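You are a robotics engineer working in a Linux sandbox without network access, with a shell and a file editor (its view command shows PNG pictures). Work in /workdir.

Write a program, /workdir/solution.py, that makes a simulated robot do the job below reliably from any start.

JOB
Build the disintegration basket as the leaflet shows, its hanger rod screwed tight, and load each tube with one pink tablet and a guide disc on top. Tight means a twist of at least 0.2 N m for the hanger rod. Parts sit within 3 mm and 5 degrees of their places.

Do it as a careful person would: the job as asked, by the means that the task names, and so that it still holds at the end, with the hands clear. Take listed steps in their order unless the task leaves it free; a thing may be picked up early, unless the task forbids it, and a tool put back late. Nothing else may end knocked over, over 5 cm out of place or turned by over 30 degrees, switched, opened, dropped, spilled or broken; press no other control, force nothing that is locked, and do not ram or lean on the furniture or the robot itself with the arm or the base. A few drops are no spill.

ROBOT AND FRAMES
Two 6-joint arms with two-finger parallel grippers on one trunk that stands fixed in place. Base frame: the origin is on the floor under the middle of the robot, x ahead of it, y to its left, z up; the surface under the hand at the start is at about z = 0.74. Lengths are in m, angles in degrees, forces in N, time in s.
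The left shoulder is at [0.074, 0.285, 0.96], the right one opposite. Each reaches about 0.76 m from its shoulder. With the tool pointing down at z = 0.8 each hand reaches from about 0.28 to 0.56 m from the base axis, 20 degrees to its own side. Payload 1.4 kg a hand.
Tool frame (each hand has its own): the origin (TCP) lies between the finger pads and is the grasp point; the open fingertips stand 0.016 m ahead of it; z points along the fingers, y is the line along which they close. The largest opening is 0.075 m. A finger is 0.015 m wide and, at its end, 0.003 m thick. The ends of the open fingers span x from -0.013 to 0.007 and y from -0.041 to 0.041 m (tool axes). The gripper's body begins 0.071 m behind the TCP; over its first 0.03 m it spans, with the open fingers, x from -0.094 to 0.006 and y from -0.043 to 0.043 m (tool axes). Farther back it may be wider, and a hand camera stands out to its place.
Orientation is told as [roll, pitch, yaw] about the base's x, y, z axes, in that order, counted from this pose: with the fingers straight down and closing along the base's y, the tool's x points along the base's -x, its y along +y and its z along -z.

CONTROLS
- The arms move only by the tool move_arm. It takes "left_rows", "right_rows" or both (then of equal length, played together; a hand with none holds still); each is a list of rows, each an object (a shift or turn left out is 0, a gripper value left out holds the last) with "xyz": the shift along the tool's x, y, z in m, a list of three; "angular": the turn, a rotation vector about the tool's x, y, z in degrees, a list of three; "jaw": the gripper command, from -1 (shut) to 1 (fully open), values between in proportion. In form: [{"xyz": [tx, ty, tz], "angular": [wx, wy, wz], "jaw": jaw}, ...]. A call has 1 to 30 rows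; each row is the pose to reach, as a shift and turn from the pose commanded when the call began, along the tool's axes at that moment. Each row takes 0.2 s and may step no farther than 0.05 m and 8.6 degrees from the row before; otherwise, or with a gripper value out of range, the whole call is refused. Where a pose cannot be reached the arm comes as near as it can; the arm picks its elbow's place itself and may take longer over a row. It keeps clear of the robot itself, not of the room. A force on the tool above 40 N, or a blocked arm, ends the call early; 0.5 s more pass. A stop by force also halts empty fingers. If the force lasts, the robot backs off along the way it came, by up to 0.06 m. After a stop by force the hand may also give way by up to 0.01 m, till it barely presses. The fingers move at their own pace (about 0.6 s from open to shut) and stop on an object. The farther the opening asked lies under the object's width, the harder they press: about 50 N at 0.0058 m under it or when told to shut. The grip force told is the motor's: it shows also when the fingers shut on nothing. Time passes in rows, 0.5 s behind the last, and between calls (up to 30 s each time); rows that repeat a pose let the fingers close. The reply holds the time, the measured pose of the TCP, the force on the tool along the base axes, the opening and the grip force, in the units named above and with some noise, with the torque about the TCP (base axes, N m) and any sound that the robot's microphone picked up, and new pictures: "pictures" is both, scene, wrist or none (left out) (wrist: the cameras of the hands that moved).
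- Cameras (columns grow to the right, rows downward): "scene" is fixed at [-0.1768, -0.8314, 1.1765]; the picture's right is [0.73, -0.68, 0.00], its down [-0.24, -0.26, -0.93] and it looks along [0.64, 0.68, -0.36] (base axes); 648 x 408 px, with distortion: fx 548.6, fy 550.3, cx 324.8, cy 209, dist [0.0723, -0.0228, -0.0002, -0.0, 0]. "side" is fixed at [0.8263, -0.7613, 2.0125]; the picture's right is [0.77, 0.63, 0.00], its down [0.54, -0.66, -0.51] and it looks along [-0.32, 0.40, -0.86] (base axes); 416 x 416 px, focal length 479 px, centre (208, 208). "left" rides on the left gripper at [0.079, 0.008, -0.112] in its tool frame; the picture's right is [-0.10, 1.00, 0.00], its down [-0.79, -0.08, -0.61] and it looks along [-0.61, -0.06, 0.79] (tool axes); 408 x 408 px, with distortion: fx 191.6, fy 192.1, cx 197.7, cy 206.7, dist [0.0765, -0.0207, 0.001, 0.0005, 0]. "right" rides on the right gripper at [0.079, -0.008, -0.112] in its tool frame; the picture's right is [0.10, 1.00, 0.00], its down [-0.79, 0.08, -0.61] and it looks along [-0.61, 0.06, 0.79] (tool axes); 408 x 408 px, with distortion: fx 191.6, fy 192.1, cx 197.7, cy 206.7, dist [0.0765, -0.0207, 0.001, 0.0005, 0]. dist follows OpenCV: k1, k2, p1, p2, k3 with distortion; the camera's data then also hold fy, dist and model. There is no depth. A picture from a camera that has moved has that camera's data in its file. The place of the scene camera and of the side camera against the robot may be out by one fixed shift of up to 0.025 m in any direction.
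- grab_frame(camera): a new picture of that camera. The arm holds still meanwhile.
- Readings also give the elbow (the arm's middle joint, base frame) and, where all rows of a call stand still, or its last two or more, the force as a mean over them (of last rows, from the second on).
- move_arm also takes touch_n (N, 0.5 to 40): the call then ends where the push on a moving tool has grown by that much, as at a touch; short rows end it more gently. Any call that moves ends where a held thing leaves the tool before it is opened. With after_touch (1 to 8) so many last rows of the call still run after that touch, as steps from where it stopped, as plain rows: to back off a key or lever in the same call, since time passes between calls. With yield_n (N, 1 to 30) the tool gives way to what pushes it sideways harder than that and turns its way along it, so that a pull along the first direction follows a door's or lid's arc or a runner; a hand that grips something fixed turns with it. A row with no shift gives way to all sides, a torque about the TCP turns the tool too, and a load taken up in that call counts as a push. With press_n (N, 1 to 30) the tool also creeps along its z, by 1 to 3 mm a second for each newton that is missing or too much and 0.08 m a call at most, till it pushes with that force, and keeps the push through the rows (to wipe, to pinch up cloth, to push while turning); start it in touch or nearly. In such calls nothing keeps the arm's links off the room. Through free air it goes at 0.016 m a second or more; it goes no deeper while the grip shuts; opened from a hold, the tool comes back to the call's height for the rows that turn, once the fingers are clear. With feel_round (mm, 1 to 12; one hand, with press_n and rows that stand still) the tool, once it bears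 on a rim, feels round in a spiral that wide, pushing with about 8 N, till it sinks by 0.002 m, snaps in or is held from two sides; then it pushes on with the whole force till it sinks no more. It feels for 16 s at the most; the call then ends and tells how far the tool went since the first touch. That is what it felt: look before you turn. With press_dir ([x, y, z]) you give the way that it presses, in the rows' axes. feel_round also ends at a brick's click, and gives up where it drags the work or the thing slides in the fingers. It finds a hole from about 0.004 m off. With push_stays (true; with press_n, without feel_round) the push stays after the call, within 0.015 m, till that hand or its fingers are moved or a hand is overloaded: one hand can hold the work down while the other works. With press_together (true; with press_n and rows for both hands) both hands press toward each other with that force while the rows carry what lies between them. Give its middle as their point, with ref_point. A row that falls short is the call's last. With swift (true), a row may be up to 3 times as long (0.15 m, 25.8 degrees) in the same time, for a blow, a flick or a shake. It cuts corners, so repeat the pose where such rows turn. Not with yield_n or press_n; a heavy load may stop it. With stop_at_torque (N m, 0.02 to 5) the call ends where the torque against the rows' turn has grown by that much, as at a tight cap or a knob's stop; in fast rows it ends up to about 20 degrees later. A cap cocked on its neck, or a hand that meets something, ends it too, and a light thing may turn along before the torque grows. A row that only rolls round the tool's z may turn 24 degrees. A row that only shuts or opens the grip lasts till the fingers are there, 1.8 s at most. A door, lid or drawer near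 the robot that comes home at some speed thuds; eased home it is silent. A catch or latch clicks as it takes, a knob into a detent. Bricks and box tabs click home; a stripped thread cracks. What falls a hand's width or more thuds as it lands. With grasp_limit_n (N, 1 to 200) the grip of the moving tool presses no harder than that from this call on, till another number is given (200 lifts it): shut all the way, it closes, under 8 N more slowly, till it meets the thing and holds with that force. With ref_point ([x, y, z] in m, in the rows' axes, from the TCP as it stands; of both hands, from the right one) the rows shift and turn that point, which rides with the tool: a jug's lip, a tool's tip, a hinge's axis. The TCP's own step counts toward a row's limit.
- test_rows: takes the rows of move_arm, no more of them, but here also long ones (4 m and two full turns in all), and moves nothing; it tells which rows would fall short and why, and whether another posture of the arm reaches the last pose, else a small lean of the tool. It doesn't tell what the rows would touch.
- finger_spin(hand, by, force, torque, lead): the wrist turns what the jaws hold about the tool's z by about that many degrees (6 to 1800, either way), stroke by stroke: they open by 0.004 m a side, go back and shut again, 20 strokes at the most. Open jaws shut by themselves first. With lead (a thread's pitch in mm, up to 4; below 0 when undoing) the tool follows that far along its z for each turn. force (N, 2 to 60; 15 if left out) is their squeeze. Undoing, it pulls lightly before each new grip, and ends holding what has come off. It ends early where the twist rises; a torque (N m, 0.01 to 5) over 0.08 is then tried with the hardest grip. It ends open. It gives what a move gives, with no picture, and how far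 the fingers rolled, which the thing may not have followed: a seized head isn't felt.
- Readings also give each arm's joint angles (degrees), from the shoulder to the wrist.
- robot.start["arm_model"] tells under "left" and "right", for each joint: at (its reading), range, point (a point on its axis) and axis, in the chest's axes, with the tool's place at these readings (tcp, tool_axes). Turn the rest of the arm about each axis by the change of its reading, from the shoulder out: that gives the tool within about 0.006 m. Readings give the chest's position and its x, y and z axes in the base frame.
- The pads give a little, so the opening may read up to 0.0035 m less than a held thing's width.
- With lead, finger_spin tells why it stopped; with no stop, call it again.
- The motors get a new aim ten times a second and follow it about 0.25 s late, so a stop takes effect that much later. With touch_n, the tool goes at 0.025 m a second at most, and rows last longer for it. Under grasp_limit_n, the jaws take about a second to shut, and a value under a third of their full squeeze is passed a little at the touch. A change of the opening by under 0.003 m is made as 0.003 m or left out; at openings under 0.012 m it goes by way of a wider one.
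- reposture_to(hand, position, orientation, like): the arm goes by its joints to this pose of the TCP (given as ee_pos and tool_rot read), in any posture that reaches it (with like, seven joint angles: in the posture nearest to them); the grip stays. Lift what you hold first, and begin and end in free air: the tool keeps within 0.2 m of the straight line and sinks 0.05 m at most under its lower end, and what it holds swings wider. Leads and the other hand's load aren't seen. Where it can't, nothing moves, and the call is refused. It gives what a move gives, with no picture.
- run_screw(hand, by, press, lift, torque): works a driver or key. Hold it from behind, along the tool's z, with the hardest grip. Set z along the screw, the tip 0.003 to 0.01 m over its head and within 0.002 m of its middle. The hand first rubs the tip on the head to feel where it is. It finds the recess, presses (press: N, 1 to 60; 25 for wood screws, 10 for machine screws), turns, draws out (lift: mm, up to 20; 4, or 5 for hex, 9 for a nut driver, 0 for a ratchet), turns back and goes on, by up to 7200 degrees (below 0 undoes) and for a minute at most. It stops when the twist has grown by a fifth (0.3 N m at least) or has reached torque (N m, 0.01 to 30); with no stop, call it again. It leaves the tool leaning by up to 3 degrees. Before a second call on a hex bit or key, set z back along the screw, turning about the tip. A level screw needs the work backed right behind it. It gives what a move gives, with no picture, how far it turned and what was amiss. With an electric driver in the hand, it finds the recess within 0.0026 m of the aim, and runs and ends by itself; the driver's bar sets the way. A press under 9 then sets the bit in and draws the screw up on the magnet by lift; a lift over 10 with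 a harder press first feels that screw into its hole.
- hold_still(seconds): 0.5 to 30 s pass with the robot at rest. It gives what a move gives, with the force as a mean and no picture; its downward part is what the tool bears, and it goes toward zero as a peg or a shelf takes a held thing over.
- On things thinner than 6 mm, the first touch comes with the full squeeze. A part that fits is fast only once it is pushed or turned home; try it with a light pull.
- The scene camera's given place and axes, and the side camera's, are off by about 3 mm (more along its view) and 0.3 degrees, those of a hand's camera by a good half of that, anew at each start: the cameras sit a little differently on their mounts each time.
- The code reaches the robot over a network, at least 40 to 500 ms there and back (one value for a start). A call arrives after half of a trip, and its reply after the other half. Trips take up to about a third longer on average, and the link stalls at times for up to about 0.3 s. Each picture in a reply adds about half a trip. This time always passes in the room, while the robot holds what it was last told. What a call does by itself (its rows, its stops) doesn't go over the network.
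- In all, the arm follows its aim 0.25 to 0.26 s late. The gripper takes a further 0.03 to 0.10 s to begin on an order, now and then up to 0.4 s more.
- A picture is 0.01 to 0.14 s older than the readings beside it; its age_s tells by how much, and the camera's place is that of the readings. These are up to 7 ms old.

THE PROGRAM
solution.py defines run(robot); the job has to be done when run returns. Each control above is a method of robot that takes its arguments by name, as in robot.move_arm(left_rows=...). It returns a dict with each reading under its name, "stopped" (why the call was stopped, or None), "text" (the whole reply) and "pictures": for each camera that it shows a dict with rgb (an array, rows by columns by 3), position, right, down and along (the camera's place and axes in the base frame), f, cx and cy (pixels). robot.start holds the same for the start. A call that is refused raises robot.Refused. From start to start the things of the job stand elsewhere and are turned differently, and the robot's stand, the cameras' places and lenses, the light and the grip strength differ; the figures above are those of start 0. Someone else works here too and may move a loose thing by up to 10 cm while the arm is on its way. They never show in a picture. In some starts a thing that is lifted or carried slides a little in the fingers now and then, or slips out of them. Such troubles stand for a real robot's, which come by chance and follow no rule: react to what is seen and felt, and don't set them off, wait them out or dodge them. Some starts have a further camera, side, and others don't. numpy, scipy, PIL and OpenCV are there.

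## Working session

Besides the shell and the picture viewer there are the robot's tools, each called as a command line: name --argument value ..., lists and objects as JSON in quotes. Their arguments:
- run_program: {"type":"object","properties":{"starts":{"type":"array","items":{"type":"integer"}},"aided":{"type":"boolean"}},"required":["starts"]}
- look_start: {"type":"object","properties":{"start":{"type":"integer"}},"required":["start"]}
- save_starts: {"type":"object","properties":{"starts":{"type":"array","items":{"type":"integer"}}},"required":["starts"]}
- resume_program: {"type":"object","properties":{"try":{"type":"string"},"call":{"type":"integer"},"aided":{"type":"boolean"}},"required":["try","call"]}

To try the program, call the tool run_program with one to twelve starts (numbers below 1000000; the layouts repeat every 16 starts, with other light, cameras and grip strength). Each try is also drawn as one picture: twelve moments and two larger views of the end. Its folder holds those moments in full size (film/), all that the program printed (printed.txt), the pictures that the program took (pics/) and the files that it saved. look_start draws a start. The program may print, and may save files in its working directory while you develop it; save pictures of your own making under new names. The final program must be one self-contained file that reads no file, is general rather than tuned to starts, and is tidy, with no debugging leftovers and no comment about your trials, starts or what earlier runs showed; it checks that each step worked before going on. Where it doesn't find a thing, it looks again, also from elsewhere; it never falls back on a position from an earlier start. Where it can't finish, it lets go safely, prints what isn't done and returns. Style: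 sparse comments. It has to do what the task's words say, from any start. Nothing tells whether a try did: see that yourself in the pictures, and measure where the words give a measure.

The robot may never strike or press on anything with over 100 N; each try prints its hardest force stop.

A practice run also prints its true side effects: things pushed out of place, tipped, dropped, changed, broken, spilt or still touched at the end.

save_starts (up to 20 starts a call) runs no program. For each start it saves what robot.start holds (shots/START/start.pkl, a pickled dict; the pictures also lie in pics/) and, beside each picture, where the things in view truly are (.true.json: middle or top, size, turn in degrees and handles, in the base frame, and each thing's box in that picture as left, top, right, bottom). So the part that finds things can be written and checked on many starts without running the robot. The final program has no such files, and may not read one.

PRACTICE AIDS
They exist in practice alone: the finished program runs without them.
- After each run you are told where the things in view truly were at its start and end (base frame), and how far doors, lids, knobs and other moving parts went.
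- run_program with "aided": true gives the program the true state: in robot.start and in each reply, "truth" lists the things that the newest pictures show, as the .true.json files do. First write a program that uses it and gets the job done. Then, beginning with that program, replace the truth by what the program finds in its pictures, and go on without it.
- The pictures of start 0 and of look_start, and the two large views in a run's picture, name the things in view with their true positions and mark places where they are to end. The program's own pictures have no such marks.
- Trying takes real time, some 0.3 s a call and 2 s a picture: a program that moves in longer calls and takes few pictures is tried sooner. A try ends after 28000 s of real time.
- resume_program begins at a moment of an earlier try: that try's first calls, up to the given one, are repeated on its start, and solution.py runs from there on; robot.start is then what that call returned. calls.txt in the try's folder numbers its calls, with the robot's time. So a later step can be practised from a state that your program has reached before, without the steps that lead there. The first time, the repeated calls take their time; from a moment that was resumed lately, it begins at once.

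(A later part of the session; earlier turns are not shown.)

```bash
cd /workdir && cat src/p6_plan.py src/p7_site.py
```

```text
# ---------------------------------------------------------------- what stands on the bench

class Solid:
    """A box about its middle, or a cylinder along its z."""

    def __init__(self, pose, size, is_round=False):
        self.pose, self.half, self.is_round = pose, np.array(size) / 2, is_round

    def distance(self, points):
        local = abs((points - self.pose[:3, 3]) @ self.pose[:3, :3])
        x, y, z = local[..., 0] - self.half[0], local[..., 1] - self.half[1], local[..., 2] - self.half[2]
        if self.is_round:
            x, y = np.hypot(local[..., 0], local[..., 1]) - self.half[0], -1.
        outside = np.sqrt(np.maximum(x, 0) ** 2 + np.maximum(y, 0) ** 2 + np.maximum(z, 0) ** 2)
        return outside + np.minimum(np.maximum(np.maximum(x, y), z), 0)


def block(foot, length, width, height):
    return Solid(foot @ shift(z=height / 2), (length, width, height))


def post(foot, radius, height):
    return Solid(foot @ shift(z=height / 2), (2 * radius, 2 * radius, height), True)


def clearance(solids, tools, balls, far=0.03):
    """For each tool pose, the smallest gap (up to far) between balls that ride on it and the bench or the solids."""
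    points = carry(tools, balls[:, :3])
    gap = np.minimum((points[..., 2] - balls[:, 3]).min(-1) - TABLE, far)
    for group in np.array_split(np.argsort(balls[:, 2]), min(4, len(balls))):
        middle = balls[group, :3].mean(0)
        bound = (norm(balls[group, :3] - middle) + balls[group, 3]).max()
        middles = carry(tools, middle[None])[..., 0, :]
        for solid in solids:
            near = solid.distance(middles) < bound + gap
            if near.any():
                gap[near] = np.minimum(gap[near], (solid.distance(points[near][:, group]) - balls[group, 3]).min(-1))
    return gap


def sight_room(solids, place, toward):
    """How widely the line of sight that leaves a place in some direction passes the solids."""
    line = place + unit(toward)[..., None, :] * np.arange(0.025, 0.09, 0.008)[:, None]
    return np.minimum.reduce([solid.distance(line).min(-1) for solid in solids])


def grip(lean, height, ahead=0., deep=9 * MM):
    """The tool in a thing's frame: the point (ahead, deep) of the fingers lies on the thing's axis at this height."""
    return shift(z=height) @ facing(0, lean * DEG) @ shift(-ahead, 0, -deep)


def tip_grip(lean, lowest):
    """A grip with the lowest corner of the fingers at a given height, and near the thing's axis."""
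    tool = grip(lean, 0, min(lean / 6, 4) * MM, 14 * MM)
    return shift(z=lowest - carry(tool, FINGER)[:, 2].min()) @ tool


class Kind:
    """A kind of part: its cylinders (radius, bottom, top), how it looks, and the grips that suit it, each with a cost."""

    def __init__(self, name, parts, width, shape, grips, spins=24, reversible=True, lift=0.035, touch=0.):
        self.name, self.parts, self.width, self.shape = name, parts, width, shape
        self.lift, self.touch = lift, touch
        self.bottom = min(low for _, low, _ in parts)
        self.grips, self.grip_costs = map(np.array, zip(*grips))
        self.turns = rot(Z, np.arange(spins) * 2 * np.pi / spins)
        if reversible:
            self.turns = np.vstack([self.turns, rot(X, np.pi) @ self.turns])
        rings = [circle((0, 0, z), radius, 8 + 10 * (radius > 0.02), np.zeros(3))[0] for radius, low, high in parts
                 for z in np.linspace(low, high, int((high - low) / 0.02) + 2)]
        self.balls = np.pad(np.vstack(rings), ((0, 0), (0, 1)))

    def solids(self, pose):
        return [post(pose @ shift(z=low), radius, high - low) for radius, low, high in self.parts]


LEANS = range(0, 61, 5)
TUBE = Kind('tube', [(TUBE_R, -TUBE_LEN / 2, TUBE_LEN / 2)], 2 * TUBE_R, tube_shape,
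            [(grip(lean, TUBE_LEN / 2 - depth * MM), cost) for lean in range(-70, 76, 5)
             for depth, cost in ((2, 1.5), (12, 0), (26, 0.3)) if lean > 0 or lean % 10 == 0], spins=36)
LID = Kind('top plate', [(PLATE_R, -LID_THICK, 0), (HUB_R, 0, HUB_HEIGHT)], 2 * HUB_R, lid_shape,
           [(rot(Z, spin * DEG) @ tip_grip(lean, 2.5 * MM), 0) for lean in LEANS for spin in range(0, 60, 10)],
           spins=6, reversible=False)
ROD = Kind('rod', [(ROD_R, -ROD_LEN, KNOB_HEIGHT + BUTTON_HEIGHT), (KNOB_R, 0, KNOB_HEIGHT)], 2 * KNOB_R, rod_shape,
           [(grip(lean, 9 * MM), 0) for lean in LEANS], spins=36, reversible=False, lift=0.05)
TABLET = Kind('tablet', [(TABLET_R, -TABLET_THICK / 2, TABLET_THICK / 2)], 2 * TABLET_R, tablet_shape,
              [(tip_grip(lean, -1.7 * MM), 0) for lean in LEANS] + [(grip(lean, 0, 3 * MM, 14 * MM), 1) for lean in range(-80, -10, 10)],
              spins=36, touch=6 * MM)
DISC = Kind('disc', [(DISC_R, -DISC_THICK / 2, DISC_THICK / 2)], 2 * DISC_R, disc_shape,
            [(tip_grip(lean, 0.5 * MM), lean / 12) for lean in LEANS] + [(grip(lean, 0, 0, 12 * MM), 4) for lean in range(-80, -10, 10)],
            spins=36)


class Thing:
    def __init__(self, kind, pose):
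        self.kind, self.pose = kind, pose

    @property
    def place(self):
        return self.pose[:3, 3]

    @property
    def solids(self):
        return self.kind.solids(self.pose)


def furniture(plan, base, discs, taken):
    """The stand, the racks, the leaflet and other blocks on the bench."""
    foot = base @ shift(z=TABLE - PLATE_Z)
    solids = [block(foot, 0.14, 0.14, 0.012), block(foot, 0.112, 0.112, 0.019), post(foot, PLATE_R, PLATE_Z - TABLE),
              post(base, 0.004, 0.016)]
    for pose, length, width in itertools.islice(plan.patches(plan.fuse(lambda view: np.float32(is_blue(view.colour)), TABLE + 0.008) > 0.5, 0.04), 1):
        solids += [block(pose, length, width, 0.008), block(pose, length - 0.045, width - 0.045, 0.015)]
    rack = find_disc_rack(plan, discs)
    if rack is not None:
        rail = RAIL_OFFSET * np.sign(sum(np.sign((disc - rack[:3, 3]) @ rack[:3, 1]) for disc in discs) + 0.5)
        solids += [block(rack, *DISC_RACK), block(rack @ shift(y=rail), DISC_RACK[0], 0.017, 0.014),
                   block(rack @ shift(y=-rail), DISC_RACK[0], 0.012, 0.014)]
    leaflet = find_leaflet_foot(plan)
    if leaflet is not None:
        solids.append(block(leaflet @ rot(Y, 28 * DEG) @ shift(0.1, 0, -0.01), 0.2, 0.45, 0.32))
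    places = plan.point(*np.indices(plan.shape), TABLE)
    dark = cv2.morphologyEx(np.uint8(plan.fuse('grey', TABLE + 0.004) < 0.76), cv2.MORPH_CLOSE, np.ones((7, 7))) > 0
    dark &= (np.minimum.reduce([solid.distance(places) for solid in solids]) > 0.03) & (abs(carry(inv(foot), places)[..., 0]) < 0.19)
    blocks = [block(pose, length, width, 0.1) for pose, length, width in plan.patches(dark, 0.04) if max(length, width) > 0.11]
    solids += [solid for solid in blocks if all(solid.distance(place) > 0 for place in taken)]
    return solids


# ---------------------------------------------------------------- planning

BODY = [block(shift(-0.02), 0.32, 0.44, 1.4), block(shift(), 0.325, 0.87, 0.92),
        *(post(shift(0.06, y), 0.075, 1.01) for y in (-0.3, 0.3))]


class Goal:
    """Where a thing is to be taken or let go; the hand comes straight down to it from rise above.
    After failures, other postures are preferred."""

    def __init__(self, kind, pose, solids, rise, gape, sight_cost=0, failures=0):
        self.kind, self.pose, self.solids, self.rise, self.gape = kind, pose, solids, rise, gape
        self.sight_cost = sight_cost
        self.whim, self.taste = min(2 * failures, 4), np.random.default_rng(failures).normal(0, 1.5, 6)
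        self.tables = {}

    def judge(self, arm, tools):
        """The cost of each tool pose: infinite where it is out of reach or something is in the way."""
        costs = np.full(len(tools), np.inf)
        q, q_above = arm.solve(tools), arm.solve(shift(z=self.rise) @ tools)
        which = np.flatnonzero(~np.isnan(q + q_above).any(-1))
        hand = hand_balls(self.kind.width + self.gape)
        solids = self.solids + BODY
        which = which[clearance(solids + self.kind.solids(self.pose), tools[which], hand, 0.001) > 0.5 * MM]
        lifts = shift(z=np.r_[0.006, np.arange(0.025, self.rise + 0.015, 0.025)])
        gap = clearance(solids, lifts[:, None] @ tools[which], hand, 0.012).min(0)
        body_gap = clearance(solids, lifts[:, None] @ tools[which], PALM, 0.025).min(0)
        q, straightest = q[which], np.minimum(q, q_above)[which, 2] - ELBOW_BEND
        eye = (tools[which] @ arm.mount)[:, :3, 3] - self.pose[:3, 3]
        cost = (0.008 / np.maximum(gap, 1e-4) + 0.02 / np.maximum(body_gap, 1e-4) + (20 * DEG / straightest) ** 1.5
                + (abs(q[:, 4:]) / [1.3, 1.7]).sum(1) ** 2 + 2 * np.maximum(0.5 - unit(eye)[:, 2], 0) / 0.3)
        cost += self.sight_cost * np.clip(1.5 - 2.5 * sight_room(solids, self.pose[:3, 3], eye) / self.kind.width, 0, 1)
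        cost += self.whim * np.cos(q @ self.taste) ** 2
        costs[which] = np.where((gap > 1 * MM) & (body_gap > 4 * MM), cost, np.inf)
        return costs

    def options(self, arm, grips):
        """For each grip, the lowest cost and the tool pose that has it."""
        tools = self.pose @ self.kind.turns[None] @ grips[:, None]
        costs = self.judge(arm, tools.reshape(-1, 4, 4)).reshape(tools.shape[:2])
        return costs.min(1), tools[np.arange(len(grips)), costs.argmin(1)]

    def table(self, arm):
        if arm not in self.tables:
            self.tables[arm] = self.options(arm, self.kind.grips)
        return self.tables[arm]


def best_leg(arms, start, end):
    """The best way to carry a thing from one goal to another in one grip."""
    legs = []
    for arm in arms:
        (there, picks), (back, places) = start.table(arm), end.table(arm)
        costs = there + back + start.kind.grip_costs
        k = costs.argmin()
        legs.append(SimpleNamespace(cost=costs[k], arm=arm, pick=picks[k], place=places[k], end=end))
    return min(legs, key=lambda leg: leg.cost)


def first_leg(arms, start, end, rests):
    """The first leg of the cheapest journey, which may set the thing down once or twice to take it anew."""
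    best = best_leg(arms, start, end)
    cost, stop_cost = best.cost, 6
    if cost > 14:
        firsts = [leg for leg in (best_leg(arms, start, rest) for rest in rests()) if leg.cost < np.inf]
        lasts = [(best_leg(arms, rest, end).cost, rest) for rest in rests()]
        for leg in firsts:
            onward = min(last + (0 if rest is leg.end else stop_cost + best_leg(arms, leg.end, rest).cost)
                         for last, rest in lasts)
            if leg.cost + stop_cost + onward < cost:
                best, cost = leg, leg.cost + stop_cost + onward
    return best if cost < np.inf else None


def free_spots(arms, solids, base, count=4):
    """Open places on the bench in easy reach of an arm."""
    u, v = grid(np.arange(-0.18, 0.1, 0.015), np.arange(-0.45, 0.45, 0.015))
    places = carry(base, np.c_[u, v, 0 * u + TABLE - PLATE_Z])
    room = np.minimum.reduce([solid.distance(places) for solid in solids + BODY])
    reach = np.array([norm((places - arm.root[:3, 3])[:, :2]) for arm in arms])
    merit = np.minimum(room, 0.08) - 0.4 * np.maximum(abs(reach - 0.38).min(0) - 0.05, 0) - 0.03 * reach.max(0)
    spots = []
    for k in np.argsort(-merit):
        if len(spots) < count and room[k] > 0.03 and all(norm(places[k] - spot) > 0.09 for spot in spots):
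            spots.append(places[k])
    return spots


def rests_for(kind, spots, solids):
    """Ways to set a thing down for a new grip."""
    height = -kind.bottom
    poses = [at(spot) @ shift(z=height + drop) for spot in spots for drop in ((0, 0.009) if height < 0.006 else (0,))]
    if kind is TUBE:
        poses += [lying(spot + [0, 0, TUBE_R], turn * DEG) for spot in spots for turn in range(0, 180, 30)]
    return [Goal(kind, pose, solids, kind.lift, 0.01) for pose in poses if kind is not ROD
            and min(solid.distance(carry(pose, kind.balls[:, :3])).min() for solid in solids) > 0.012]


# ---------------------------------------------------------------- the workplace

PARK = (-30, 0.2, 1.0, 0)
SURVEY = [(-15, 0.26, 0.98, 0), (12, 0.26, 0.98, 0), (42, 0.26, 0.98, 0),
          (45, 0.44, 0.98, 15), (28, 0.44, 0.98, 15), (10, 0.44, 0.98, 15), (-10, 0.44, 0.98, 15)]
ELSEWHERE = [(0, 0.19, 0.95, -15), (30, 0.19, 0.95, -15), (55, 0.3, 0.98, 0),
             (48, 0.55, 0.97, 32), (34, 0.55, 0.97, 32), (20, 0.55, 0.97, 32), (4, 0.55, 0.97, 32), (-14, 0.55, 0.97, 32)]
FINDERS = {TUBE: find_tubes, LID: find_lid, ROD: find_holder, DISC: find_discs, TABLET: find_tablets}
FOREARM_BALLS = np.array([[0, 0, -z, 0.04] for z in (0, 0.05, 0.1)])


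class Workplace:
    """The arms, and what they have seen of the bench."""

    def __init__(self, robot):
        self.robot = robot
        self.arms = [Arm(robot, side) for side in ('left', 'right')]
        self.active = None
        self.base = None
        self.fixed, self.loose, self.fitted = [], [], []
        self.furniture, self.holder = [], None
        self.failures = []

    def failures_of(self, kind, place):
        return sum(other is kind and norm((spot - place)[:2]) < 0.012 for other, spot in self.failures)

    def on_base(self, place):
        return norm((place - self.base[:3, 3])[:2]) < PLATE_R + 5 * MM

    def solids(self, but=None):
        return self.fixed + [solid for thing in self.loose + self.fitted if thing is not but for solid in thing.solids]

    def other_hand(self, arm):
        return post(at(self.arms[arm is self.arms[0]].tool[:3, 3] - [0, 0, 0.03]), 0.11, 0.4)

    def room(self, arm, joints, solids, opening):
        frames = [arm.root @ frame for frame in link_frames(joints)]
        riding = np.vstack([hand_balls(opening), arm.load])
        return np.minimum(clearance(solids, frames[3], riding), clearance(solids, frames[1], FOREARM_BALLS))

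    def go(self, arm, goal, opening=None, look=False):
        """Takes the arm to these joint angles by the shortest of a few ways that is clear."""
        if np.isnan(goal).any():
            raise Setback('out of reach')
        if self.active not in (None, arm):
            self.park()
        self.active = arm
        solids = self.solids() + BODY + [self.other_hand(arm)]
        last_width = arm.opening if opening is None else opening

        def raised(q):
            above = arm.solve(shift(z=np.array([0.03, 0.06, 0.1])) @ arm.pose(q))
            back = [[q - [0, angle, 0, 0, 0, 0]] for angle in (0.1, 0.2, 0.35, 0.55)]
            return [[]] + [[p] for p in above if not np.isnan(p).any()] + back

        ways = [np.array([arm.joints] + up + down + [goal]) for up in raised(arm.joints) for down in raised(goal)]
        best = None
        for way in sorted(ways, key=lambda way: norm(np.diff(forward(way)[:, :3, 3], axis=0)).sum() + 0.02 * len(way)):
            joints = np.vstack([np.linspace(a, b, int(abs(a - b).max() / 0.025) + 2) for a, b in zip(way, way[1:])])
            gap = np.concatenate([self.room(arm, half, solids, width) for half, width
                                  in zip(np.array_split(joints, 2), (max(arm.opening, last_width), last_width))])
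            gone = np.r_[0, np.cumsum(norm(np.diff(forward(joints)[:, :3, 3], axis=0)))]
            wanted = np.minimum(0.025, np.minimum(gap[0] + 0.2 * gone, gap[-1] + 0.2 * (gone[-1] - gone)) - 0.002)
            shortfall = (wanted - gap).max()
            if best is None or shortfall < best[0]:
                best = shortfall, way
            if shortfall <= 0:
                break
        print('  go', arm.side, len(best[1]), round(best[0], 4), (arm.pose(goal)[:3, 3] * 1e3).round(), (goal / DEG).round())  #D
        if best[0] > 0.015 or gap[-1] < 0:
            raise Setback('no clear way')
        arm.travel(best[1][1:], opening=opening, look=look)
        arm.check()
        return arm.look() if look else None

    def park(self):
        arm, self.active = self.active, None
        self.go(arm, arm.station(*PARK))
        self.active = None

    def survey(self, stations, aside=0):
        views = []
        for arm in sorted(self.arms, key=lambda arm: arm is not self.active):
            for swing, *rest in stations:
                with suppress(Setback):
                    views.append(self.go(arm, arm.station(swing + aside, *rest), 0, look=True))
        return views

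    def calibration_poses(self, arm, view, base, count=6):
        """Postures of wide variety, well above the bench, from which the camera sees the base."""
        random = np.random.default_rng(0)
        places = base[:3, 3] + random.uniform([-0.25, -0.2, 0.14], [0.03, 0.2, 0.3], (40000, 3))
        yaw, lean, roll = random.uniform([-2.5, -1, -0.6], [2.5, 0.6, 0.6], (40000, 3)).T
        tools = at(places) @ rot(Z, yaw) @ rot(Y, lean) @ rot(X, roll) @ DOWN
        q = arm.solve(tools, 6 * DEG)
        seen = carry(inv(tools @ arm.mount), base[None, :3, 3])[:, 0]
        uv = view.image_of(seen) - view.centre
        good = (abs(q[:, 0]) < 1.2) & (norm(seen) < 0.34) & (abs(uv - [0, -105]) < [120, 45]).all(1)
        q, tools = q[good], tools[good]
        behind = block(base @ shift(x=0.28), 0.4, 2, 1)
        q = q[clearance([block(base, 2, 2, 0.12), behind, *BODY, self.other_hand(arm)], tools, hand_balls(0)[::3]) > 0.01]
        chosen = [arm.joints]
        for _ in range(count if len(q) else 0):
            chosen.append(q[norm((q[:, None] - chosen) * [3, 2, 2, 1, 1, 0.6]).min(1).argmax()])
        return sorted(chosen[1:], key=lambda q: q[5])

    def calibrate(self, views):
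        """Finds the base and the errors of the arms. Returns the views with those taken on the way."""
        calibration = Calibration(self.arms)

        def add(view):
            fit = spot_base(view)
            if fit:
                calibration.add(view, fit)
            return view

        for view in views:
            add(view)
        if not calibration.sightings:
            raise Setback('the lower plate was not found')
        calibration.solve()
        base = calibration.base
        self.fixed = [block(base @ shift(z=-0.02), 0.6, 1.4, 0.13), block(base @ shift(x=0.34), 0.3, 0.7, 0.22)]
        for arm in self.arms[::-1]:
            own = next(view for view in views if view.arm is arm)
            for q in self.calibration_poses(arm, own, base):
                with suppress(Setback):
                    views.append(add(self.go(arm, q, look=True)))
        calibration.solve()
        print('calibration', len(calibration.sightings), norm(calibration.misses).round(1), calibration.x[:3], [a.offset / DEG for a in self.arms])  #D
        self.calibration = calibration  #D
        self.base = calibration.base
        for view in views:
            view.update()
        balance_colours(views, self.base)
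        return views

    def on_support(self, pose, kind, reach=0.008):
        """The pose moved up or down, if it is not far, until the thing rests on the bench or the furniture."""
        drops = np.arange(-reach, reach, 0.25 * MM)
        free = clearance(self.fixed, shift(z=drops) @ pose, kind.balls * [0.7, 0.7, 1, 1] if abs(pose[2, 2]) > 0.9 else kind.balls) > 0
        return shift(z=drops[free.argmax()]) @ pose if free.any() and not free[0] else pose

    def take_stock(self, views, wanted, furnish):
        """Finds so many loose things of each kind, and if asked also the furniture. Tells whether all were found."""
        plan = Plan(views, self.base, -0.27, 0.36, 0.64)
        found = {}
        for kind, finder in FINDERS.items():
            fits = [fit for fit in (finder(plan) if wanted[kind] else []) if not self.on_base(fit.place)]
            if kind is ROD:
                fits = [fit for fit in fits if 0.1 < norm((fit.place - self.base[:3, 3])[:2]) < 0.45]
            if kind is TABLET:
                if furnish:
                    taken = [fit.place for others in found.values() for fit in others]
                    self.furniture = furniture(plan, self.base, [fit.place for fit in found[DISC]], taken)
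                if found[ROD] and (furnish or self.holder is None or self.failures_of(ROD, self.holder[:3, 3])):
                    self.holder = found[ROD][0].pose
                self.fixed = self.furniture + ([] if self.holder is None else [Solid(self.holder, HOLDER)])
                fits = [fit for fit in fits if min(solid.distance(fit.place) for solid in self.fixed) > -0.002]
            print(kind.name, [(round(float(f.quality), 2), *(f.place * 1e3).round().astype(int).tolist()) for f in fits[:wanted[kind] + 2]])  #D
            found[kind] = sorted(fits, key=lambda fit: 0.1 * self.failures_of(kind, fit.place) - fit.quality)[:wanted[kind]]
        self.loose = [thing for thing in self.loose if self.on_base(thing.place)]
        self.loose += [Thing(kind, self.on_support(fit.pose, kind)) for kind, fits in found.items() for fit in fits if kind is not ROD]
        if wanted[ROD] and self.holder is not None:
            self.loose.append(Thing(ROD, at([*self.holder[:2, 3], TABLE + 0.005 + ROD_LEN])))
        return all(sum(thing.kind is kind for thing in self.loose) >= count for kind, count in wanted.items())

    def look_round(self, wanted, views=()):
        """Takes stock of the bench, and looks again from elsewhere if something is missing."""
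        furnish, aside = bool(views), 7 * np.sin(2.4 * len(self.failures))
        views = list(views) or self.survey(SURVEY, aside)
        if not self.take_stock(views, wanted, furnish):
            self.take_stock(views + self.survey(ELSEWHERE, aside), wanted, furnish)
```

```bash
cd /workdir && cat src/p8_hand.py
```

```text
# ---------------------------------------------------------------- taking and setting down

GAPE = 10 * MM
GRIP, FIRM_GRIP = 25, 40
PECKS = [radius * MM * np.array([np.cos(2.4 * k), np.sin(2.4 * k), 0]) for k, radius in enumerate([0, 0, *np.linspace(1, 3, 14)])]


def is_upright(pose):
    return abs(pose[2, 2]) > 0.9


def turned_like(pose, model):
    """The pose, spun about its own z to lie as near as it can to the model."""
    return pose @ rot(Z, bearing((inv(pose) @ model)[:3, 0]))


class Hands(Workplace):
    def sight(self, thing, views, across=4):
        """Measures a thing that rests on the bench anew."""
        level = inv(thing.pose) @ at(thing.place)
        spin = 4 if thing.kind is LID or not is_upright(thing.pose) else 0.01
        fit = Fit(views, thing.kind.shape, thing.pose, slack_about(level, slack(across, 1, 0.3, spin)), (6, 4, 3, 2, 1.5))
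        print('  sight', thing.kind.name, round(fit.quality, 2), fit.count, (fit.place - thing.place) * 1e3)  #D
        if fit.quality < (0.2 if thing.kind is ROD else 0.3):
            self.loose.remove(thing)
            raise Setback(f'the {thing.kind.name} is not where it was')
        thing.pose = fit.pose

    def pick(self, thing, leg):
        arm, kind = leg.arm, thing.kind
        grasp = inv(thing.pose) @ leg.pick
        self.robot.tag = 'hover'  #D
        views = [self.go(arm, arm.solve(shift(z=kind.lift) @ leg.pick), kind.width + GAPE, look=True)]
        self.sight(thing, views)
        tool = self.on_support(thing.pose, kind) @ grasp
        arm.descend(tool, (0.024, 0.014, 0.007))
        level = self.feel_top(arm, tool, (tool @ inv(grasp))[2, 3] + DISC_THICK / 2) if kind is DISC and is_upright(thing.pose) else None
        self.robot.tag = 'at'  #D
        self.sight(thing, views * (level is None) + [arm.look()], 2)
        tool = thing.pose @ grasp
        if level is None:
            arm.settle(shift(z=0.007) @ tool, MM, 3)
            arm.descend(tool, (0.004, 0.002))
            arm.push(tool, shift(z=-kind.touch) @ tool)
        else:
            tool[2, 3] = level
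            arm.descend(tool, (0.007, 0.003, 0))
            arm.settle(tool, MM, 4, 0.7 * MM)
        print('  tips', (carry(arm.tool, FINGER)[:, 2].min() - thing.place[2] - kind.bottom) * 1e3, arm.miss(tool)[:3] * 1e3)  #D
        arm.look()  #D
        arm.jaws(0, 6, grasp_limit_n=FIRM_GRIP if kind is DISC else GRIP)
        print('  width', arm.opening, arm.reply[arm.side + '_finger_force'])  #D
        hold = inv(arm.tool) @ thing.pose
        if not self.grips(arm, kind):
            arm.jaws(kind.width + GAPE)
            arm.rise(kind.lift)
            raise Setback(f'the {kind.name} was missed')
        self.loose.remove(thing)
        arm.held, arm.hold = thing, shift(y=-hold[1, 3]) @ hold
        arm.descend(tool, [h for h in (0.008, 0.016, 0.028, 0.04) if kind is ROD])
        arm.rise(kind.lift - (arm.tool - tool)[2, 3])

    @staticmethod
    def feel_top(arm, tool, top):
        """Touches a flat top with shut fingers. Returns the height of the tool, put right by what that top is out."""
        touching = shift(z=top - carry(tool, FINGER)[:, 2].min()) @ tool
        opening = arm.opening
        arm.creep(shift(z=7 * MM) @ touching)
        arm.jaws(0)
        arm.push(touching, arm.pressing(3.5 * MM) @ shift(z=-2.5 * MM) @ touching)
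        error = arm.miss(touching)[2] + 0.4 * MM
        print('  top', error * 1e3)  #D
        arm.push(shift(z=10 * MM) @ touching)
        arm.jaws(opening)
        return tool[2, 3] + error

    @staticmethod
    def grips(arm, kind):
        return -4.5 * MM < arm.opening - kind.width < 2 * MM

    def see_load(self, arm, view):
        """Measures how the thing lies in the fingers."""
        kind = arm.held.kind
        if not self.grips(arm, kind):
            raise Setback(f'the {kind.name} slipped out')
        place = (view.tool @ arm.hold)[:3, 3]
        if kind in (TABLET, DISC) and sight_room(self.solids(), place, view.eye - place) < 0.3 * kind.width:
            return
        room = slack_about(inv(arm.hold) @ shift(z=0.01), np.r_[np.array([1, 0.5, 1]) * MM, np.array([0.7, 3, 0.7]) * DEG])
        if kind is DISC:
            pose, clearness = match_bores(view, view.tool @ arm.hold, room)
            pose = turned_like(pose, view.tool @ arm.hold)
            seen = clearness > 0.03
        else:
            fit = Fit([view], kind.shape, view.tool @ arm.hold, room)
            pose, seen = fit.pose, fit.count > 12
            clearness = fit.count, fit.quality  #D
        hold = inv(view.tool) @ pose
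        print('  load', np.round(clearness, 2), (hold - arm.hold)[:3, 3] * 1e3, untwist(hold @ inv(arm.hold))[3:] / DEG)  #D
        if seen:
            arm.hold = hold

    def let_go(self, arm, gape, rise=0.035):
        thing = arm.held
        thing.pose = arm.tool @ arm.hold
        arm.jaws(thing.kind.width + gape, 4)
        arm.held = None
        arm.take_lead()
        arm.rise(rise)
        return thing

    def bring(self, leg, see_seat, entry, margin=3.5 * MM, within=0.8 * MM):
        """Carries the held thing to just over its seat, which it enters at this height over its final place.
        Returns the tool pose that puts it home."""
        arm, end = leg.arm, leg.end
        turns = end.pose @ end.kind.turns
        pose = min(turns, key=lambda turn: norm(untwist(inv(turn) @ leg.place @ arm.hold)[3:]))
        if end.kind is not LID:
            pose = turned_like(pose, leg.place @ arm.hold)
        self.robot.tag = 'gate'  #D
        view = self.go(arm, arm.solve(shift(z=end.rise) @ pose @ inv(arm.hold), 0), look=True)
        over = shift(z=entry + margin)
        for attempt in range(5):
            self.see_load(arm, view)
            tool = see_seat(view) @ pose @ inv(arm.hold)
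            if attempt and norm(arm.miss(over @ tool)[:2]) < within:
                break
            if not attempt:
                arm.descend(over @ tool, [h for h in (0.05, 0.02, 0.009, 0.004, 0) if h < end.rise - entry - margin - 0.002])
            arm.settle(over @ tool, 0.75 * within)
            self.robot.tag = 'low'  #D
            view = arm.look()
        return tool

    def enter(self, arm, tool, entry, depth):
        """Lowers the held thing into its seat. Where it lands on the rim, it is lifted and tried a little to one side."""
        for aside in PECKS:
            mouth = at(aside) @ shift(z=entry) @ tool
            if aside is not PECKS[0]:
                arm.creep(shift(z=8 * MM) @ mouth, shift(z=3.5 * MM) @ mouth)
            arm.settle(shift(z=3.5 * MM) @ mouth, 0.8 * MM if aside is PECKS[0] else 0.6 * MM)
            arm.push(mouth, shift(z=-depth) @ mouth)
            if arm.miss(mouth)[2] > -0.6 * depth:
                arm.push(shift(z=-depth - 5 * MM) @ mouth)
            print('  enter', aside * 1e3, arm.miss(mouth)[:3] * 1e3)  #D
            if arm.miss(mouth)[2] < -0.6 * depth:
                return
        raise Setback(f'the {arm.held.kind.name} does not go in')
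```

```bash
cd /workdir && cat src/p9_job.py src/z_run.py src/dev.py build.py
```

```text
# ---------------------------------------------------------------- the job

SEATS = {TUBE: at(HOLES) @ shift(z=TUBE_LEN / 2 - POCKET_DEPTH),
         LID: shift(z=np.array([LID_TOP])),
         ROD: shift(z=np.array([HUB_TOP + 4 * MM])),
         TABLET: at(HOLES) @ shift(z=LID_TOP + 4 * MM),
         DISC: at(HOLES) @ shift(z=LID_TOP + DISC_THICK / 2)}
RISE = {TUBE: 0.09, LID: 0.025, ROD: 0.1, TABLET: 0.04, DISC: 0.045}
SEAT_GAPE = 6 * MM
MOST_STROKES, MOST_WIPES, MOST_SETBACKS = 30, 8, 16
TIGHT_READING = 0.36  # N m, with up to 0.1 of joint friction in it


class Job(Hands):
    def __init__(self, robot):
        super().__init__(robot)
        self.empty = {kind: list(range(len(seats))) for kind, seats in SEATS.items()}
        self.tight = False
        self.unchecked = []  # holes whose disc may have stuck

    @property
    def wanted(self):
        return {kind: len(seats) for kind, seats in self.empty.items()}

    def seat(self, kind, k, solids):
        return Goal(kind, self.base @ SEATS[kind][k], solids, RISE[kind], SEAT_GAPE)

    def order_pockets(self):
        """Leaves those pockets till last that can be reached between their neighbours."""
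        left, order = list(self.empty[TUBE]), []
        while left:
            def cost(k):
                others = [solid for j in left if j != k for solid in TUBE.solids(self.base @ SEATS[TUBE][j])]
                return min(self.seat(TUBE, k, self.fixed + others).table(arm)[0].min() for arm in self.arms)
            order.insert(0, min(left, key=cost))
            left.remove(order[0])
        self.empty[TUBE] = order

    @staticmethod
    def displacement(view, shape, pose, room, name):
        """How something shows displaced from where the calibration has it."""
        fit = Fit([view], shape, pose, room)
        print('  ' + name, round(fit.quality, 2), fit.count, (fit.place - pose[:3, 3]) * 1e3, untwist(fit.pose @ inv(pose))[3:] / DEG)  #D
        if fit.quality < 0.35:
            raise Setback(f'the {name} is not in its place')
        return fit.pose @ inv(pose)

    def see_base(self, view):
        return self.displacement(view, lambda eye: base_shape(eye, HOLES[self.empty[TUBE]]), self.base, slack(2, 2, 0.3, 0.3), 'lower plate')

    def see_lid(self, view):
        return self.displacement(view, lid_shape, self.base @ SEATS[LID][0], slack(2, 1, 0.3, 1), 'top plate')

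    def fit_next(self, kind):
        """Takes the handiest thing of a kind to a seat, or as far as one grip allows."""
        things = [thing for thing in self.loose if thing.kind is kind]
        if not things:
            self.failures.append((None, np.zeros(3)))
            raise Setback(f'no {kind.name} is in sight')
        solids = self.solids()
        seats = {self.seat(kind, k, solids): k for k in self.empty[kind][:1 if kind is TUBE else 6]}
        failures = {thing: self.failures_of(kind, thing.place) for thing in things}
        starts = {Goal(kind, thing.pose, self.solids(thing), kind.lift, GAPE, 2, failures[thing]): thing for thing in things}
        start, end = min(itertools.product(starts, seats),
                         key=lambda pair: (min(best_leg(self.arms, *pair).cost, 30) + 5 * max(failures[starts[pair[0]]] - 1, 0)))
        thing = starts[start]
        self.failures.append((kind, thing.place))
        rests = rests_for(kind, free_spots(self.arms, start.solids, self.base), start.solids)
        leg = first_leg(self.arms, start, end, lambda: rests)
        print(kind.name.upper(), seats[end], thing.place * 1e3, leg and (leg.arm.side, round(float(leg.cost), 1), leg.end is end, round(np.arccos(-leg.pick[2, 2]) / DEG), round(np.arccos(-leg.place[2, 2]) / DEG)), 'call', self.robot.n)  #D
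        if leg is None:
            raise Setback(f'the {kind.name} cannot be reached')
        self.pick(thing, leg)
        if leg.end is not end:
            return self.set_down(leg)
        {TUBE: self.seat_tube, LID: self.seat_lid, ROD: self.seat_rod, TABLET: self.drop_tablet, DISC: self.drop_disc}[kind](leg)
        self.failures.pop()
        self.empty[kind].remove(seats[end])
        if kind in (TUBE, LID, ROD):
            thing.pose = end.pose
            self.fitted.append(thing)
        if kind is DISC:
            self.unchecked.append(seats[end])

    def set_down(self, leg):
        arm = leg.arm
        tool = self.bring(leg, lambda view: np.eye(4), 2 * MM)
        arm.push(tool, arm.pressing(2 * MM) @ shift(z=-2 * MM) @ tool)
        thing = self.let_go(arm, GAPE)
        thing.pose = self.on_support(leg.end.pose, thing.kind, 0.012)
        self.loose.append(thing)

    def seat_tube(self, leg):
        arm = leg.arm
        tool = self.bring(leg, self.see_base, POCKET_DEPTH)
        self.enter(arm, tool, POCKET_DEPTH, POCKET_DEPTH)
        arm.push(shift(z=-3 * MM) @ tool)
        self.let_go(arm, SEAT_GAPE)
        self.robot.tag = 'out'  #D
        self.displacement(arm.look(), rim_shape, leg.end.pose, slack(1.5, 1, 0.01, 0.01), 'tube')

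    def seat_lid(self, leg):
        arm = leg.arm
        tool = self.bring(leg, self.see_base, RECESS_DEPTH)
        self.enter(arm, tool, RECESS_DEPTH, RECESS_DEPTH)
        arm.push(shift(z=-3 * MM) @ tool)
        lid = self.let_go(arm, GAPE)
        self.robot.tag = 'out'  #D
        fit = Fit([arm.look()], lid_shape, leg.end.pose, slack(3, 3, 2, 3))
        off = untwist(inv(leg.end.pose) @ fit.pose)
        print('  seated', round(fit.quality, 2), off / ([MM] * 3 + [DEG] * 3))  #D
        if fit.quality < 0.35 or abs(off[:3]).max() > 3 * MM or norm(off[3:5]) > 2 * DEG or abs(off[5]) > 5 * DEG:
            lid.pose = fit.pose
            self.loose.append(lid)
            raise Setback('the top plate is not seated')

    def seat_rod(self, leg):
        arm = leg.arm
        entry = ROD_LEN - 4 * MM
        tool = self.bring(leg, self.see_lid, entry)
        self.enter(arm, tool, entry, 8 * MM)
        for height in (0.06, 0.04, 0.02):
            arm.push(shift(z=height) @ tool)
            arm.lead *= 0.6
        for aside in PECKS:
            arm.push(at(aside) @ shift(z=-6 * MM) @ tool)
            print('  stud', arm.miss(tool)[:3] * 1e3)  #D
            if arm.miss(tool)[2] < 3 * MM:
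                break
            arm.push(shift(z=15 * MM) @ tool)
        else:
            raise Setback('the rod does not go onto the stud')
        self.let_go(arm, GAPE, 0.04)

    def plan_stroke(self):
        """The arm and the grips, about the knob's underside, of the best quarter turn clockwise."""
        knob = Goal(ROD, at(self.base[:3, 3]) @ shift(z=HUB_TOP), self.solids(self.fitted[-1]), 0.04, GAPE)
        strokes = []
        for arm, lean in itertools.product(self.arms, range(10, 55, 5)):
            grips = rot(Z, np.arange(150, -150, -5) * DEG) @ grip(lean, 10.5 * MM)
            costs = knob.judge(arm, knob.pose @ grips) + lean / 30
            strokes += [(costs[k:k + 19].max(), arm, grips[k:k + 19]) for k in range(len(grips) - 18)]
        cost, arm, grips = min(strokes, key=lambda stroke: stroke[0])
        if cost == np.inf:
            raise Setback('the knob cannot be turned')
        return arm, grips

    def tighten(self):
        """Turns the knob in quarter turns, and slowly once it resists, until the twist is well over what is asked."""
        arm, grips = self.plan_stroke()
        knob = self.base[:3, 3] + [0, 0, HUB_TOP]
        self.robot.tag = 'knob'  #D
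        view = self.go(arm, arm.solve(shift(z=0.04) @ at(knob) @ grips[0]), ROD.width + GAPE, look=True)
        tools = at(carry(self.see_lid(view), knob[None])[0]) @ grips
        arm.descend(tools[0], (0.02, 0.008, 0.003))
        for stroke in range(MOST_STROKES):
            arm.creep(shift(z=MM) @ tools[0])
            arm.jaws(0, 4, grasp_limit_n=FIRM_GRIP)
            reached = 0
            if self.grips(arm, ROD):
                arm.glide(shift(z=-2 * MM) @ tools[1:], pace=0.035, stop_at_torque=0.25)
                reached = norm(untwist(inv(tools) @ arm.tool)[:, 3:]).argmin()
                while reached < len(tools) - 1 and not self.tight:
                    reached += 1
                    arm.glide(tools[[reached]])
                    self.tight = arm.reply[arm.side + '_torque'][2] > TIGHT_READING
                    print('  snug', reached, arm.reply[arm.side + '_torque'])  #D
            print('STROKE', stroke, reached, arm.opening, arm.reply[arm.side + '_torque'])  #D
            arm.jaws(ROD.width + GAPE)
            if self.tight or not reached:
                break
            arm.glide(tools[reached::-1], pace=0.035)
        arm.take_lead()
        arm.rise(0.04)
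        if not self.tight:
            raise Setback('the rod did not come tight')

    def drop_tablet(self, leg):
        arm = leg.arm
        self.bring(leg, self.see_lid, 0, 0, within=1.5 * MM)
        tablet = self.let_go(arm, SEAT_GAPE, 0.025)
        self.robot.tag = 'out'  #D
        view = arm.look()
        u, v = grid(*[np.arange(-PLATE_R, PLATE_R, MM)] * 2)
        top = carry(self.see_lid(view) @ self.base, np.c_[u, v, 0 * u + LID_TOP + TABLET_THICK / 2][np.hypot(u, v) < PLATE_R - 5 * MM])
        pink = top[sample(view.pink, view.pixel(top)) > 0.2]
        print('  pink', len(pink))  #D
        if len(pink) > 40:
            tablet.pose = at(np.median(pink, 0))
            self.loose.append(tablet)
            raise Setback('the tablet missed its tube')

    def drop_disc(self, leg):
        """Stirs the disc lightly on the mouth of its hole, which is hardly wider, until it sinks in."""
        arm = leg.arm
        for _ in range(3):
            tool = self.bring(leg, self.see_lid, 0, 4 * MM)
            arm.push(tool, shift(z=-2 * MM) @ tool)
            print('  touch', arm.miss(tool)[:3] * 1e3)  #D
            press = arm.pressing(3 * MM)
            arm.stir(press @ tool, np.linspace(1, 2.5, 16) * MM)
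            print('  stir1', arm.miss(tool)[:3] * 1e3)  #D
            arm.stir(press @ shift(z=-3.5 * MM) @ tool, np.linspace(2, 1, 12) * MM)
            print('  stir2', arm.miss(tool)[:3] * 1e3)  #D
            self.robot.tag = 'in'; arm.look()  #D
            if arm.miss(tool)[2] < -2.7 * MM:
                break
            arm.rise(0.012)
        else:
            raise Setback('the disc does not go in')
        self.let_go(arm, SEAT_GAPE, 0.025)

    def over_hole(self, hole, height, sight_cost):
        """The arm and the pose that best hold shut fingertips this high over a hole."""
        goal = Goal(DISC, hole @ shift(z=-DISC_THICK / 2), self.solids(), 0.035 - height, -DISC.width, sight_cost)
        grips = np.array([tip_grip(lean, DISC_THICK / 2 + height) for lean in LEANS])
        options = [(cost + lean / 20 + 2 * (arm is not self.active), arm, tool)
                   for arm in self.arms for cost, tool, lean in zip(*goal.options(arm, grips), LEANS)]
        cost, arm, tool = min(options, key=lambda option: option[0])
        if cost == np.inf:
            raise Setback('a hole cannot be reached')
        return arm, tool

    def stuck_disc(self, hole):
        """Looks into a hole. Returns the pose of a disc that sticks in it, or None if the green of the tube shows."""
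        arm, tool = self.over_hole(hole, 0.03, 8)
        self.robot.tag = 'check'  #D
        view = self.go(arm, arm.solve(tool), 0, look=True)
        seen = self.see_lid(view) @ hole

        def tint(*radii):
            points = np.vstack([circle((0, 0, 0), radius * MM, 24, view.eye)[0] for radius in radii])
            red, green, _ = sample(view.colour, view.pixel(carry(seen, points))).T
            return np.median(1 - red / (green + 0.01))

        disc, clearness = match_bores(view, seen @ shift(z=-1.5 * MM), np.diag(slack(0.7, 1, 14, 0.01)))
        print('  hole', round(tint(2, 4, 6) - tint(14.5), 3), round(clearness, 2), round(np.arccos(disc[2, 2]) / DEG), (disc - seen)[:3, 3] * 1e3, [(t['centre'][2], t['tilt']) for t in arm.reply.get('truth', []) if 'disc' in t['name'] and norm(t['centre'][:2] - hole[:2, 3]) < 0.018])  #D
        if tint(2, 4, 6) - tint(14.5) < 0.06 or (clearness > 0.15 and disc[2, 2] > np.cos(40 * DEG)):
            return hole @ inv(seen) @ disc

    def free_disc(self):
        """Wipes a disc that has stuck in the mouth of its hole toward its high side, until it drops."""
        hole = self.base @ shift(z=LID_TOP) @ at(HOLES[self.unchecked[0]])
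        for _ in range(MOST_WIPES):
            disc = self.stuck_disc(hole)
            if disc is None:
                return self.unchecked.pop(0)
            arm, tool = self.over_hole(hole, 4 * MM, 0)
            self.robot.tag = 'wipe'  #D
            view = self.go(arm, arm.solve(shift(z=0.03) @ tool), 0, look=True)
            uphill = -unit(disc[:3, 2] * [1, 1, 0])
            top = carry(disc, BORES[:1])[0] - hole[:3, 3]
            start = self.see_lid(view) @ at(top + 3 * MM * uphill) @ shift(z=-4 * MM) @ tool
            arm.descend(start, (0.015, 0.009, 0.006))
            arm.push(*[at(way * MM * uphill) @ shift(z=-3 * MM) @ start for way in range(0, 13, 1)])
            print('  wipe', arm.miss(start)[:3] * 1e3, uphill)  #D
            arm.rise(0.02)
        raise Setback('a disc sticks in its hole')

    def next_step(self):
        if self.unchecked:
            return self.free_disc
        for kind in SEATS:
            if self.empty[kind]:
                return lambda: self.fit_next(kind)
            if kind is ROD and not self.tight:
                return self.tighten

    def empty_hand(self):
        """Draws the working hand back, and sets down what it still holds."""
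        arm = self.active
        if arm is None:
            return
        if arm.held and not self.grips(arm, arm.held.kind):
            arm.held = None
        with suppress(Setback):
            arm.rise(0.09 if arm.held and arm.held.kind is ROD else 0.03)
        if arm.held:
            solids = self.solids()
            rests = rests_for(arm.held.kind, free_spots(self.arms, solids, self.base), solids)
            options = [(*rest.options(arm, inv(arm.hold)[None]), rest) for rest in rests]
            _, tools, rest = min(options, key=lambda option: option[0][0])
            self.set_down(SimpleNamespace(arm=arm, place=tools[0], end=rest))

    def set_up(self):
        for arm in self.arms:
            arm.travel([arm.station(*PARK)], opening=0)
        self.look_round(self.wanted, self.calibrate(self.survey(SURVEY)))
        self.order_pockets()

    def work(self):
        if self.base is None:
            self.set_up()
        setbacks, upset = 0, False
        while (step := self.next_step()) and setbacks < MOST_SETBACKS:
            self.robot.dump(self)  #D
            try:
                if upset:
                    self.empty_hand()
                    self.look_round(self.wanted)
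                step()
                upset = False
            except (Setback, self.robot.Refused) as setback:
                print('SETBACK', setback, 'call', self.robot.n)  #D
                setbacks, upset = setbacks + 1, True

    def finish(self):
        with suppress(Setback, self.robot.Refused):
            self.empty_hand()
        with suppress(Setback, self.robot.Refused):
            if self.active:
                self.park()

    def undone(self):
        tasks = [f'{count} x {kind.name} to be put in' for kind, count in self.wanted.items() if count]
        return tasks + ['the rod to be screwed tight'] * (not self.tight) + ['a disc to be freed'] * len(self.unchecked)


def run(robot):
    job = Job(robot)
    try:
        job.work()
    except (Setback, robot.Refused) as setback:
        print('Stopped:', setback)
    job.finish()
    print('Not done: ' + '; '.join(job.undone()) if job.undone() else 'The basket is built and loaded.')


# ================================================================ development only
import pickle as _pickle, time as _time, traceback as _tb, io as _io, base64 as _b64, sys as _sys
np.set_printoptions(precision=2, suppress=True, linewidth=200)
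_print = print
RESUME = None


class Halt(Exception):
    pass


def print(*a, **k):
    if 'file' in k: return _print(*a, **k)
    with open('dbg.txt', 'a') as f: _print(*a, file=f, **k)


class _P(_pickle.Pickler):
    def persistent_id(s, o):
        if isinstance(o, Logged): return 'robot'
        if isinstance(o, dict) and 'stopped' in o and 'text' in o: return 'reply'
        if isinstance(o, (type, Kind)):
            return next((n for n, v in globals().items() if v is o and n != 'SimpleNamespace'), None)


def undump(data, robot):
    u = _pickle.Unpickler(_io.BytesIO(data))
    u.persistent_load = lambda n: robot if n == 'robot' else robot.start if n == 'reply' else globals()[n]
    return u.load()


class Logged:
    def __init__(s, robot, first=0):
        s._r = robot; s.start = robot.start; s.Refused = robot.Refused; s.log = [('start', {}, robot.start)]; s.tag = ''; s.first = first

    def __getattr__(s, name):
        def call(**kw):
            rep = getattr(s._r, name)(**kw)
            s.log.append((name, dict(kw, tag=s.tag), dict(rep)))
            return rep
        return call

    @property
    def n(s): return s.first + len(s.log) - 1

    def dump(s, job):
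        with open(f'st{s.n}.pkl', 'wb') as f: _P(f).dump(job)
        print('DUMP', s.n)

    def save(s, **extra):
        _pickle.dump(dict(log=s.log, first=s.first, **extra), open('log.pkl', 'wb'))


def main(job):
    job.work()
    job.finish()
    _print('undone', job.undone())


def run(robot):
    robot = Logged(robot, RESUME[0] if RESUME else 0)
    job = undump(_b64.b64decode(RESUME[1]), robot) if RESUME else Job(robot)
    try:
        main(job)
    except Halt:
        pass
    except Exception:
        _tb.print_exc(file=_sys.stdout)
    robot.dump(job)
    robot.save()
import sys,glob,re,base64
# build.py final | dev [x_name] [run:call]
parts=sorted(glob.glob('src/p[0-9]*.py'))
final=sys.argv[1]=='final'
extra=['src/z_run.py'] if final else ['src/dev.py']+['src/'+a+'.py' for a in sys.argv[1:] if a.startswith('x_')]
s=''.join(open(f).read() for f in parts+extra)
if final: s=''.join(l for l in s.splitlines(True) if not l.rstrip().endswith('#D'))
for a in sys.argv[1:]:
    if ':' in a:
        r,c=a.split(':');f=glob.glob(f'runs/{r}*/st{c}.pkl')[-1]
        s+=f'\nRESUME = ({c}, {base64.b64encode(open(f,"rb").read())!r})\n'
open('solution.py','w').write(s)
compile(s,'solution.py','exec')
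```

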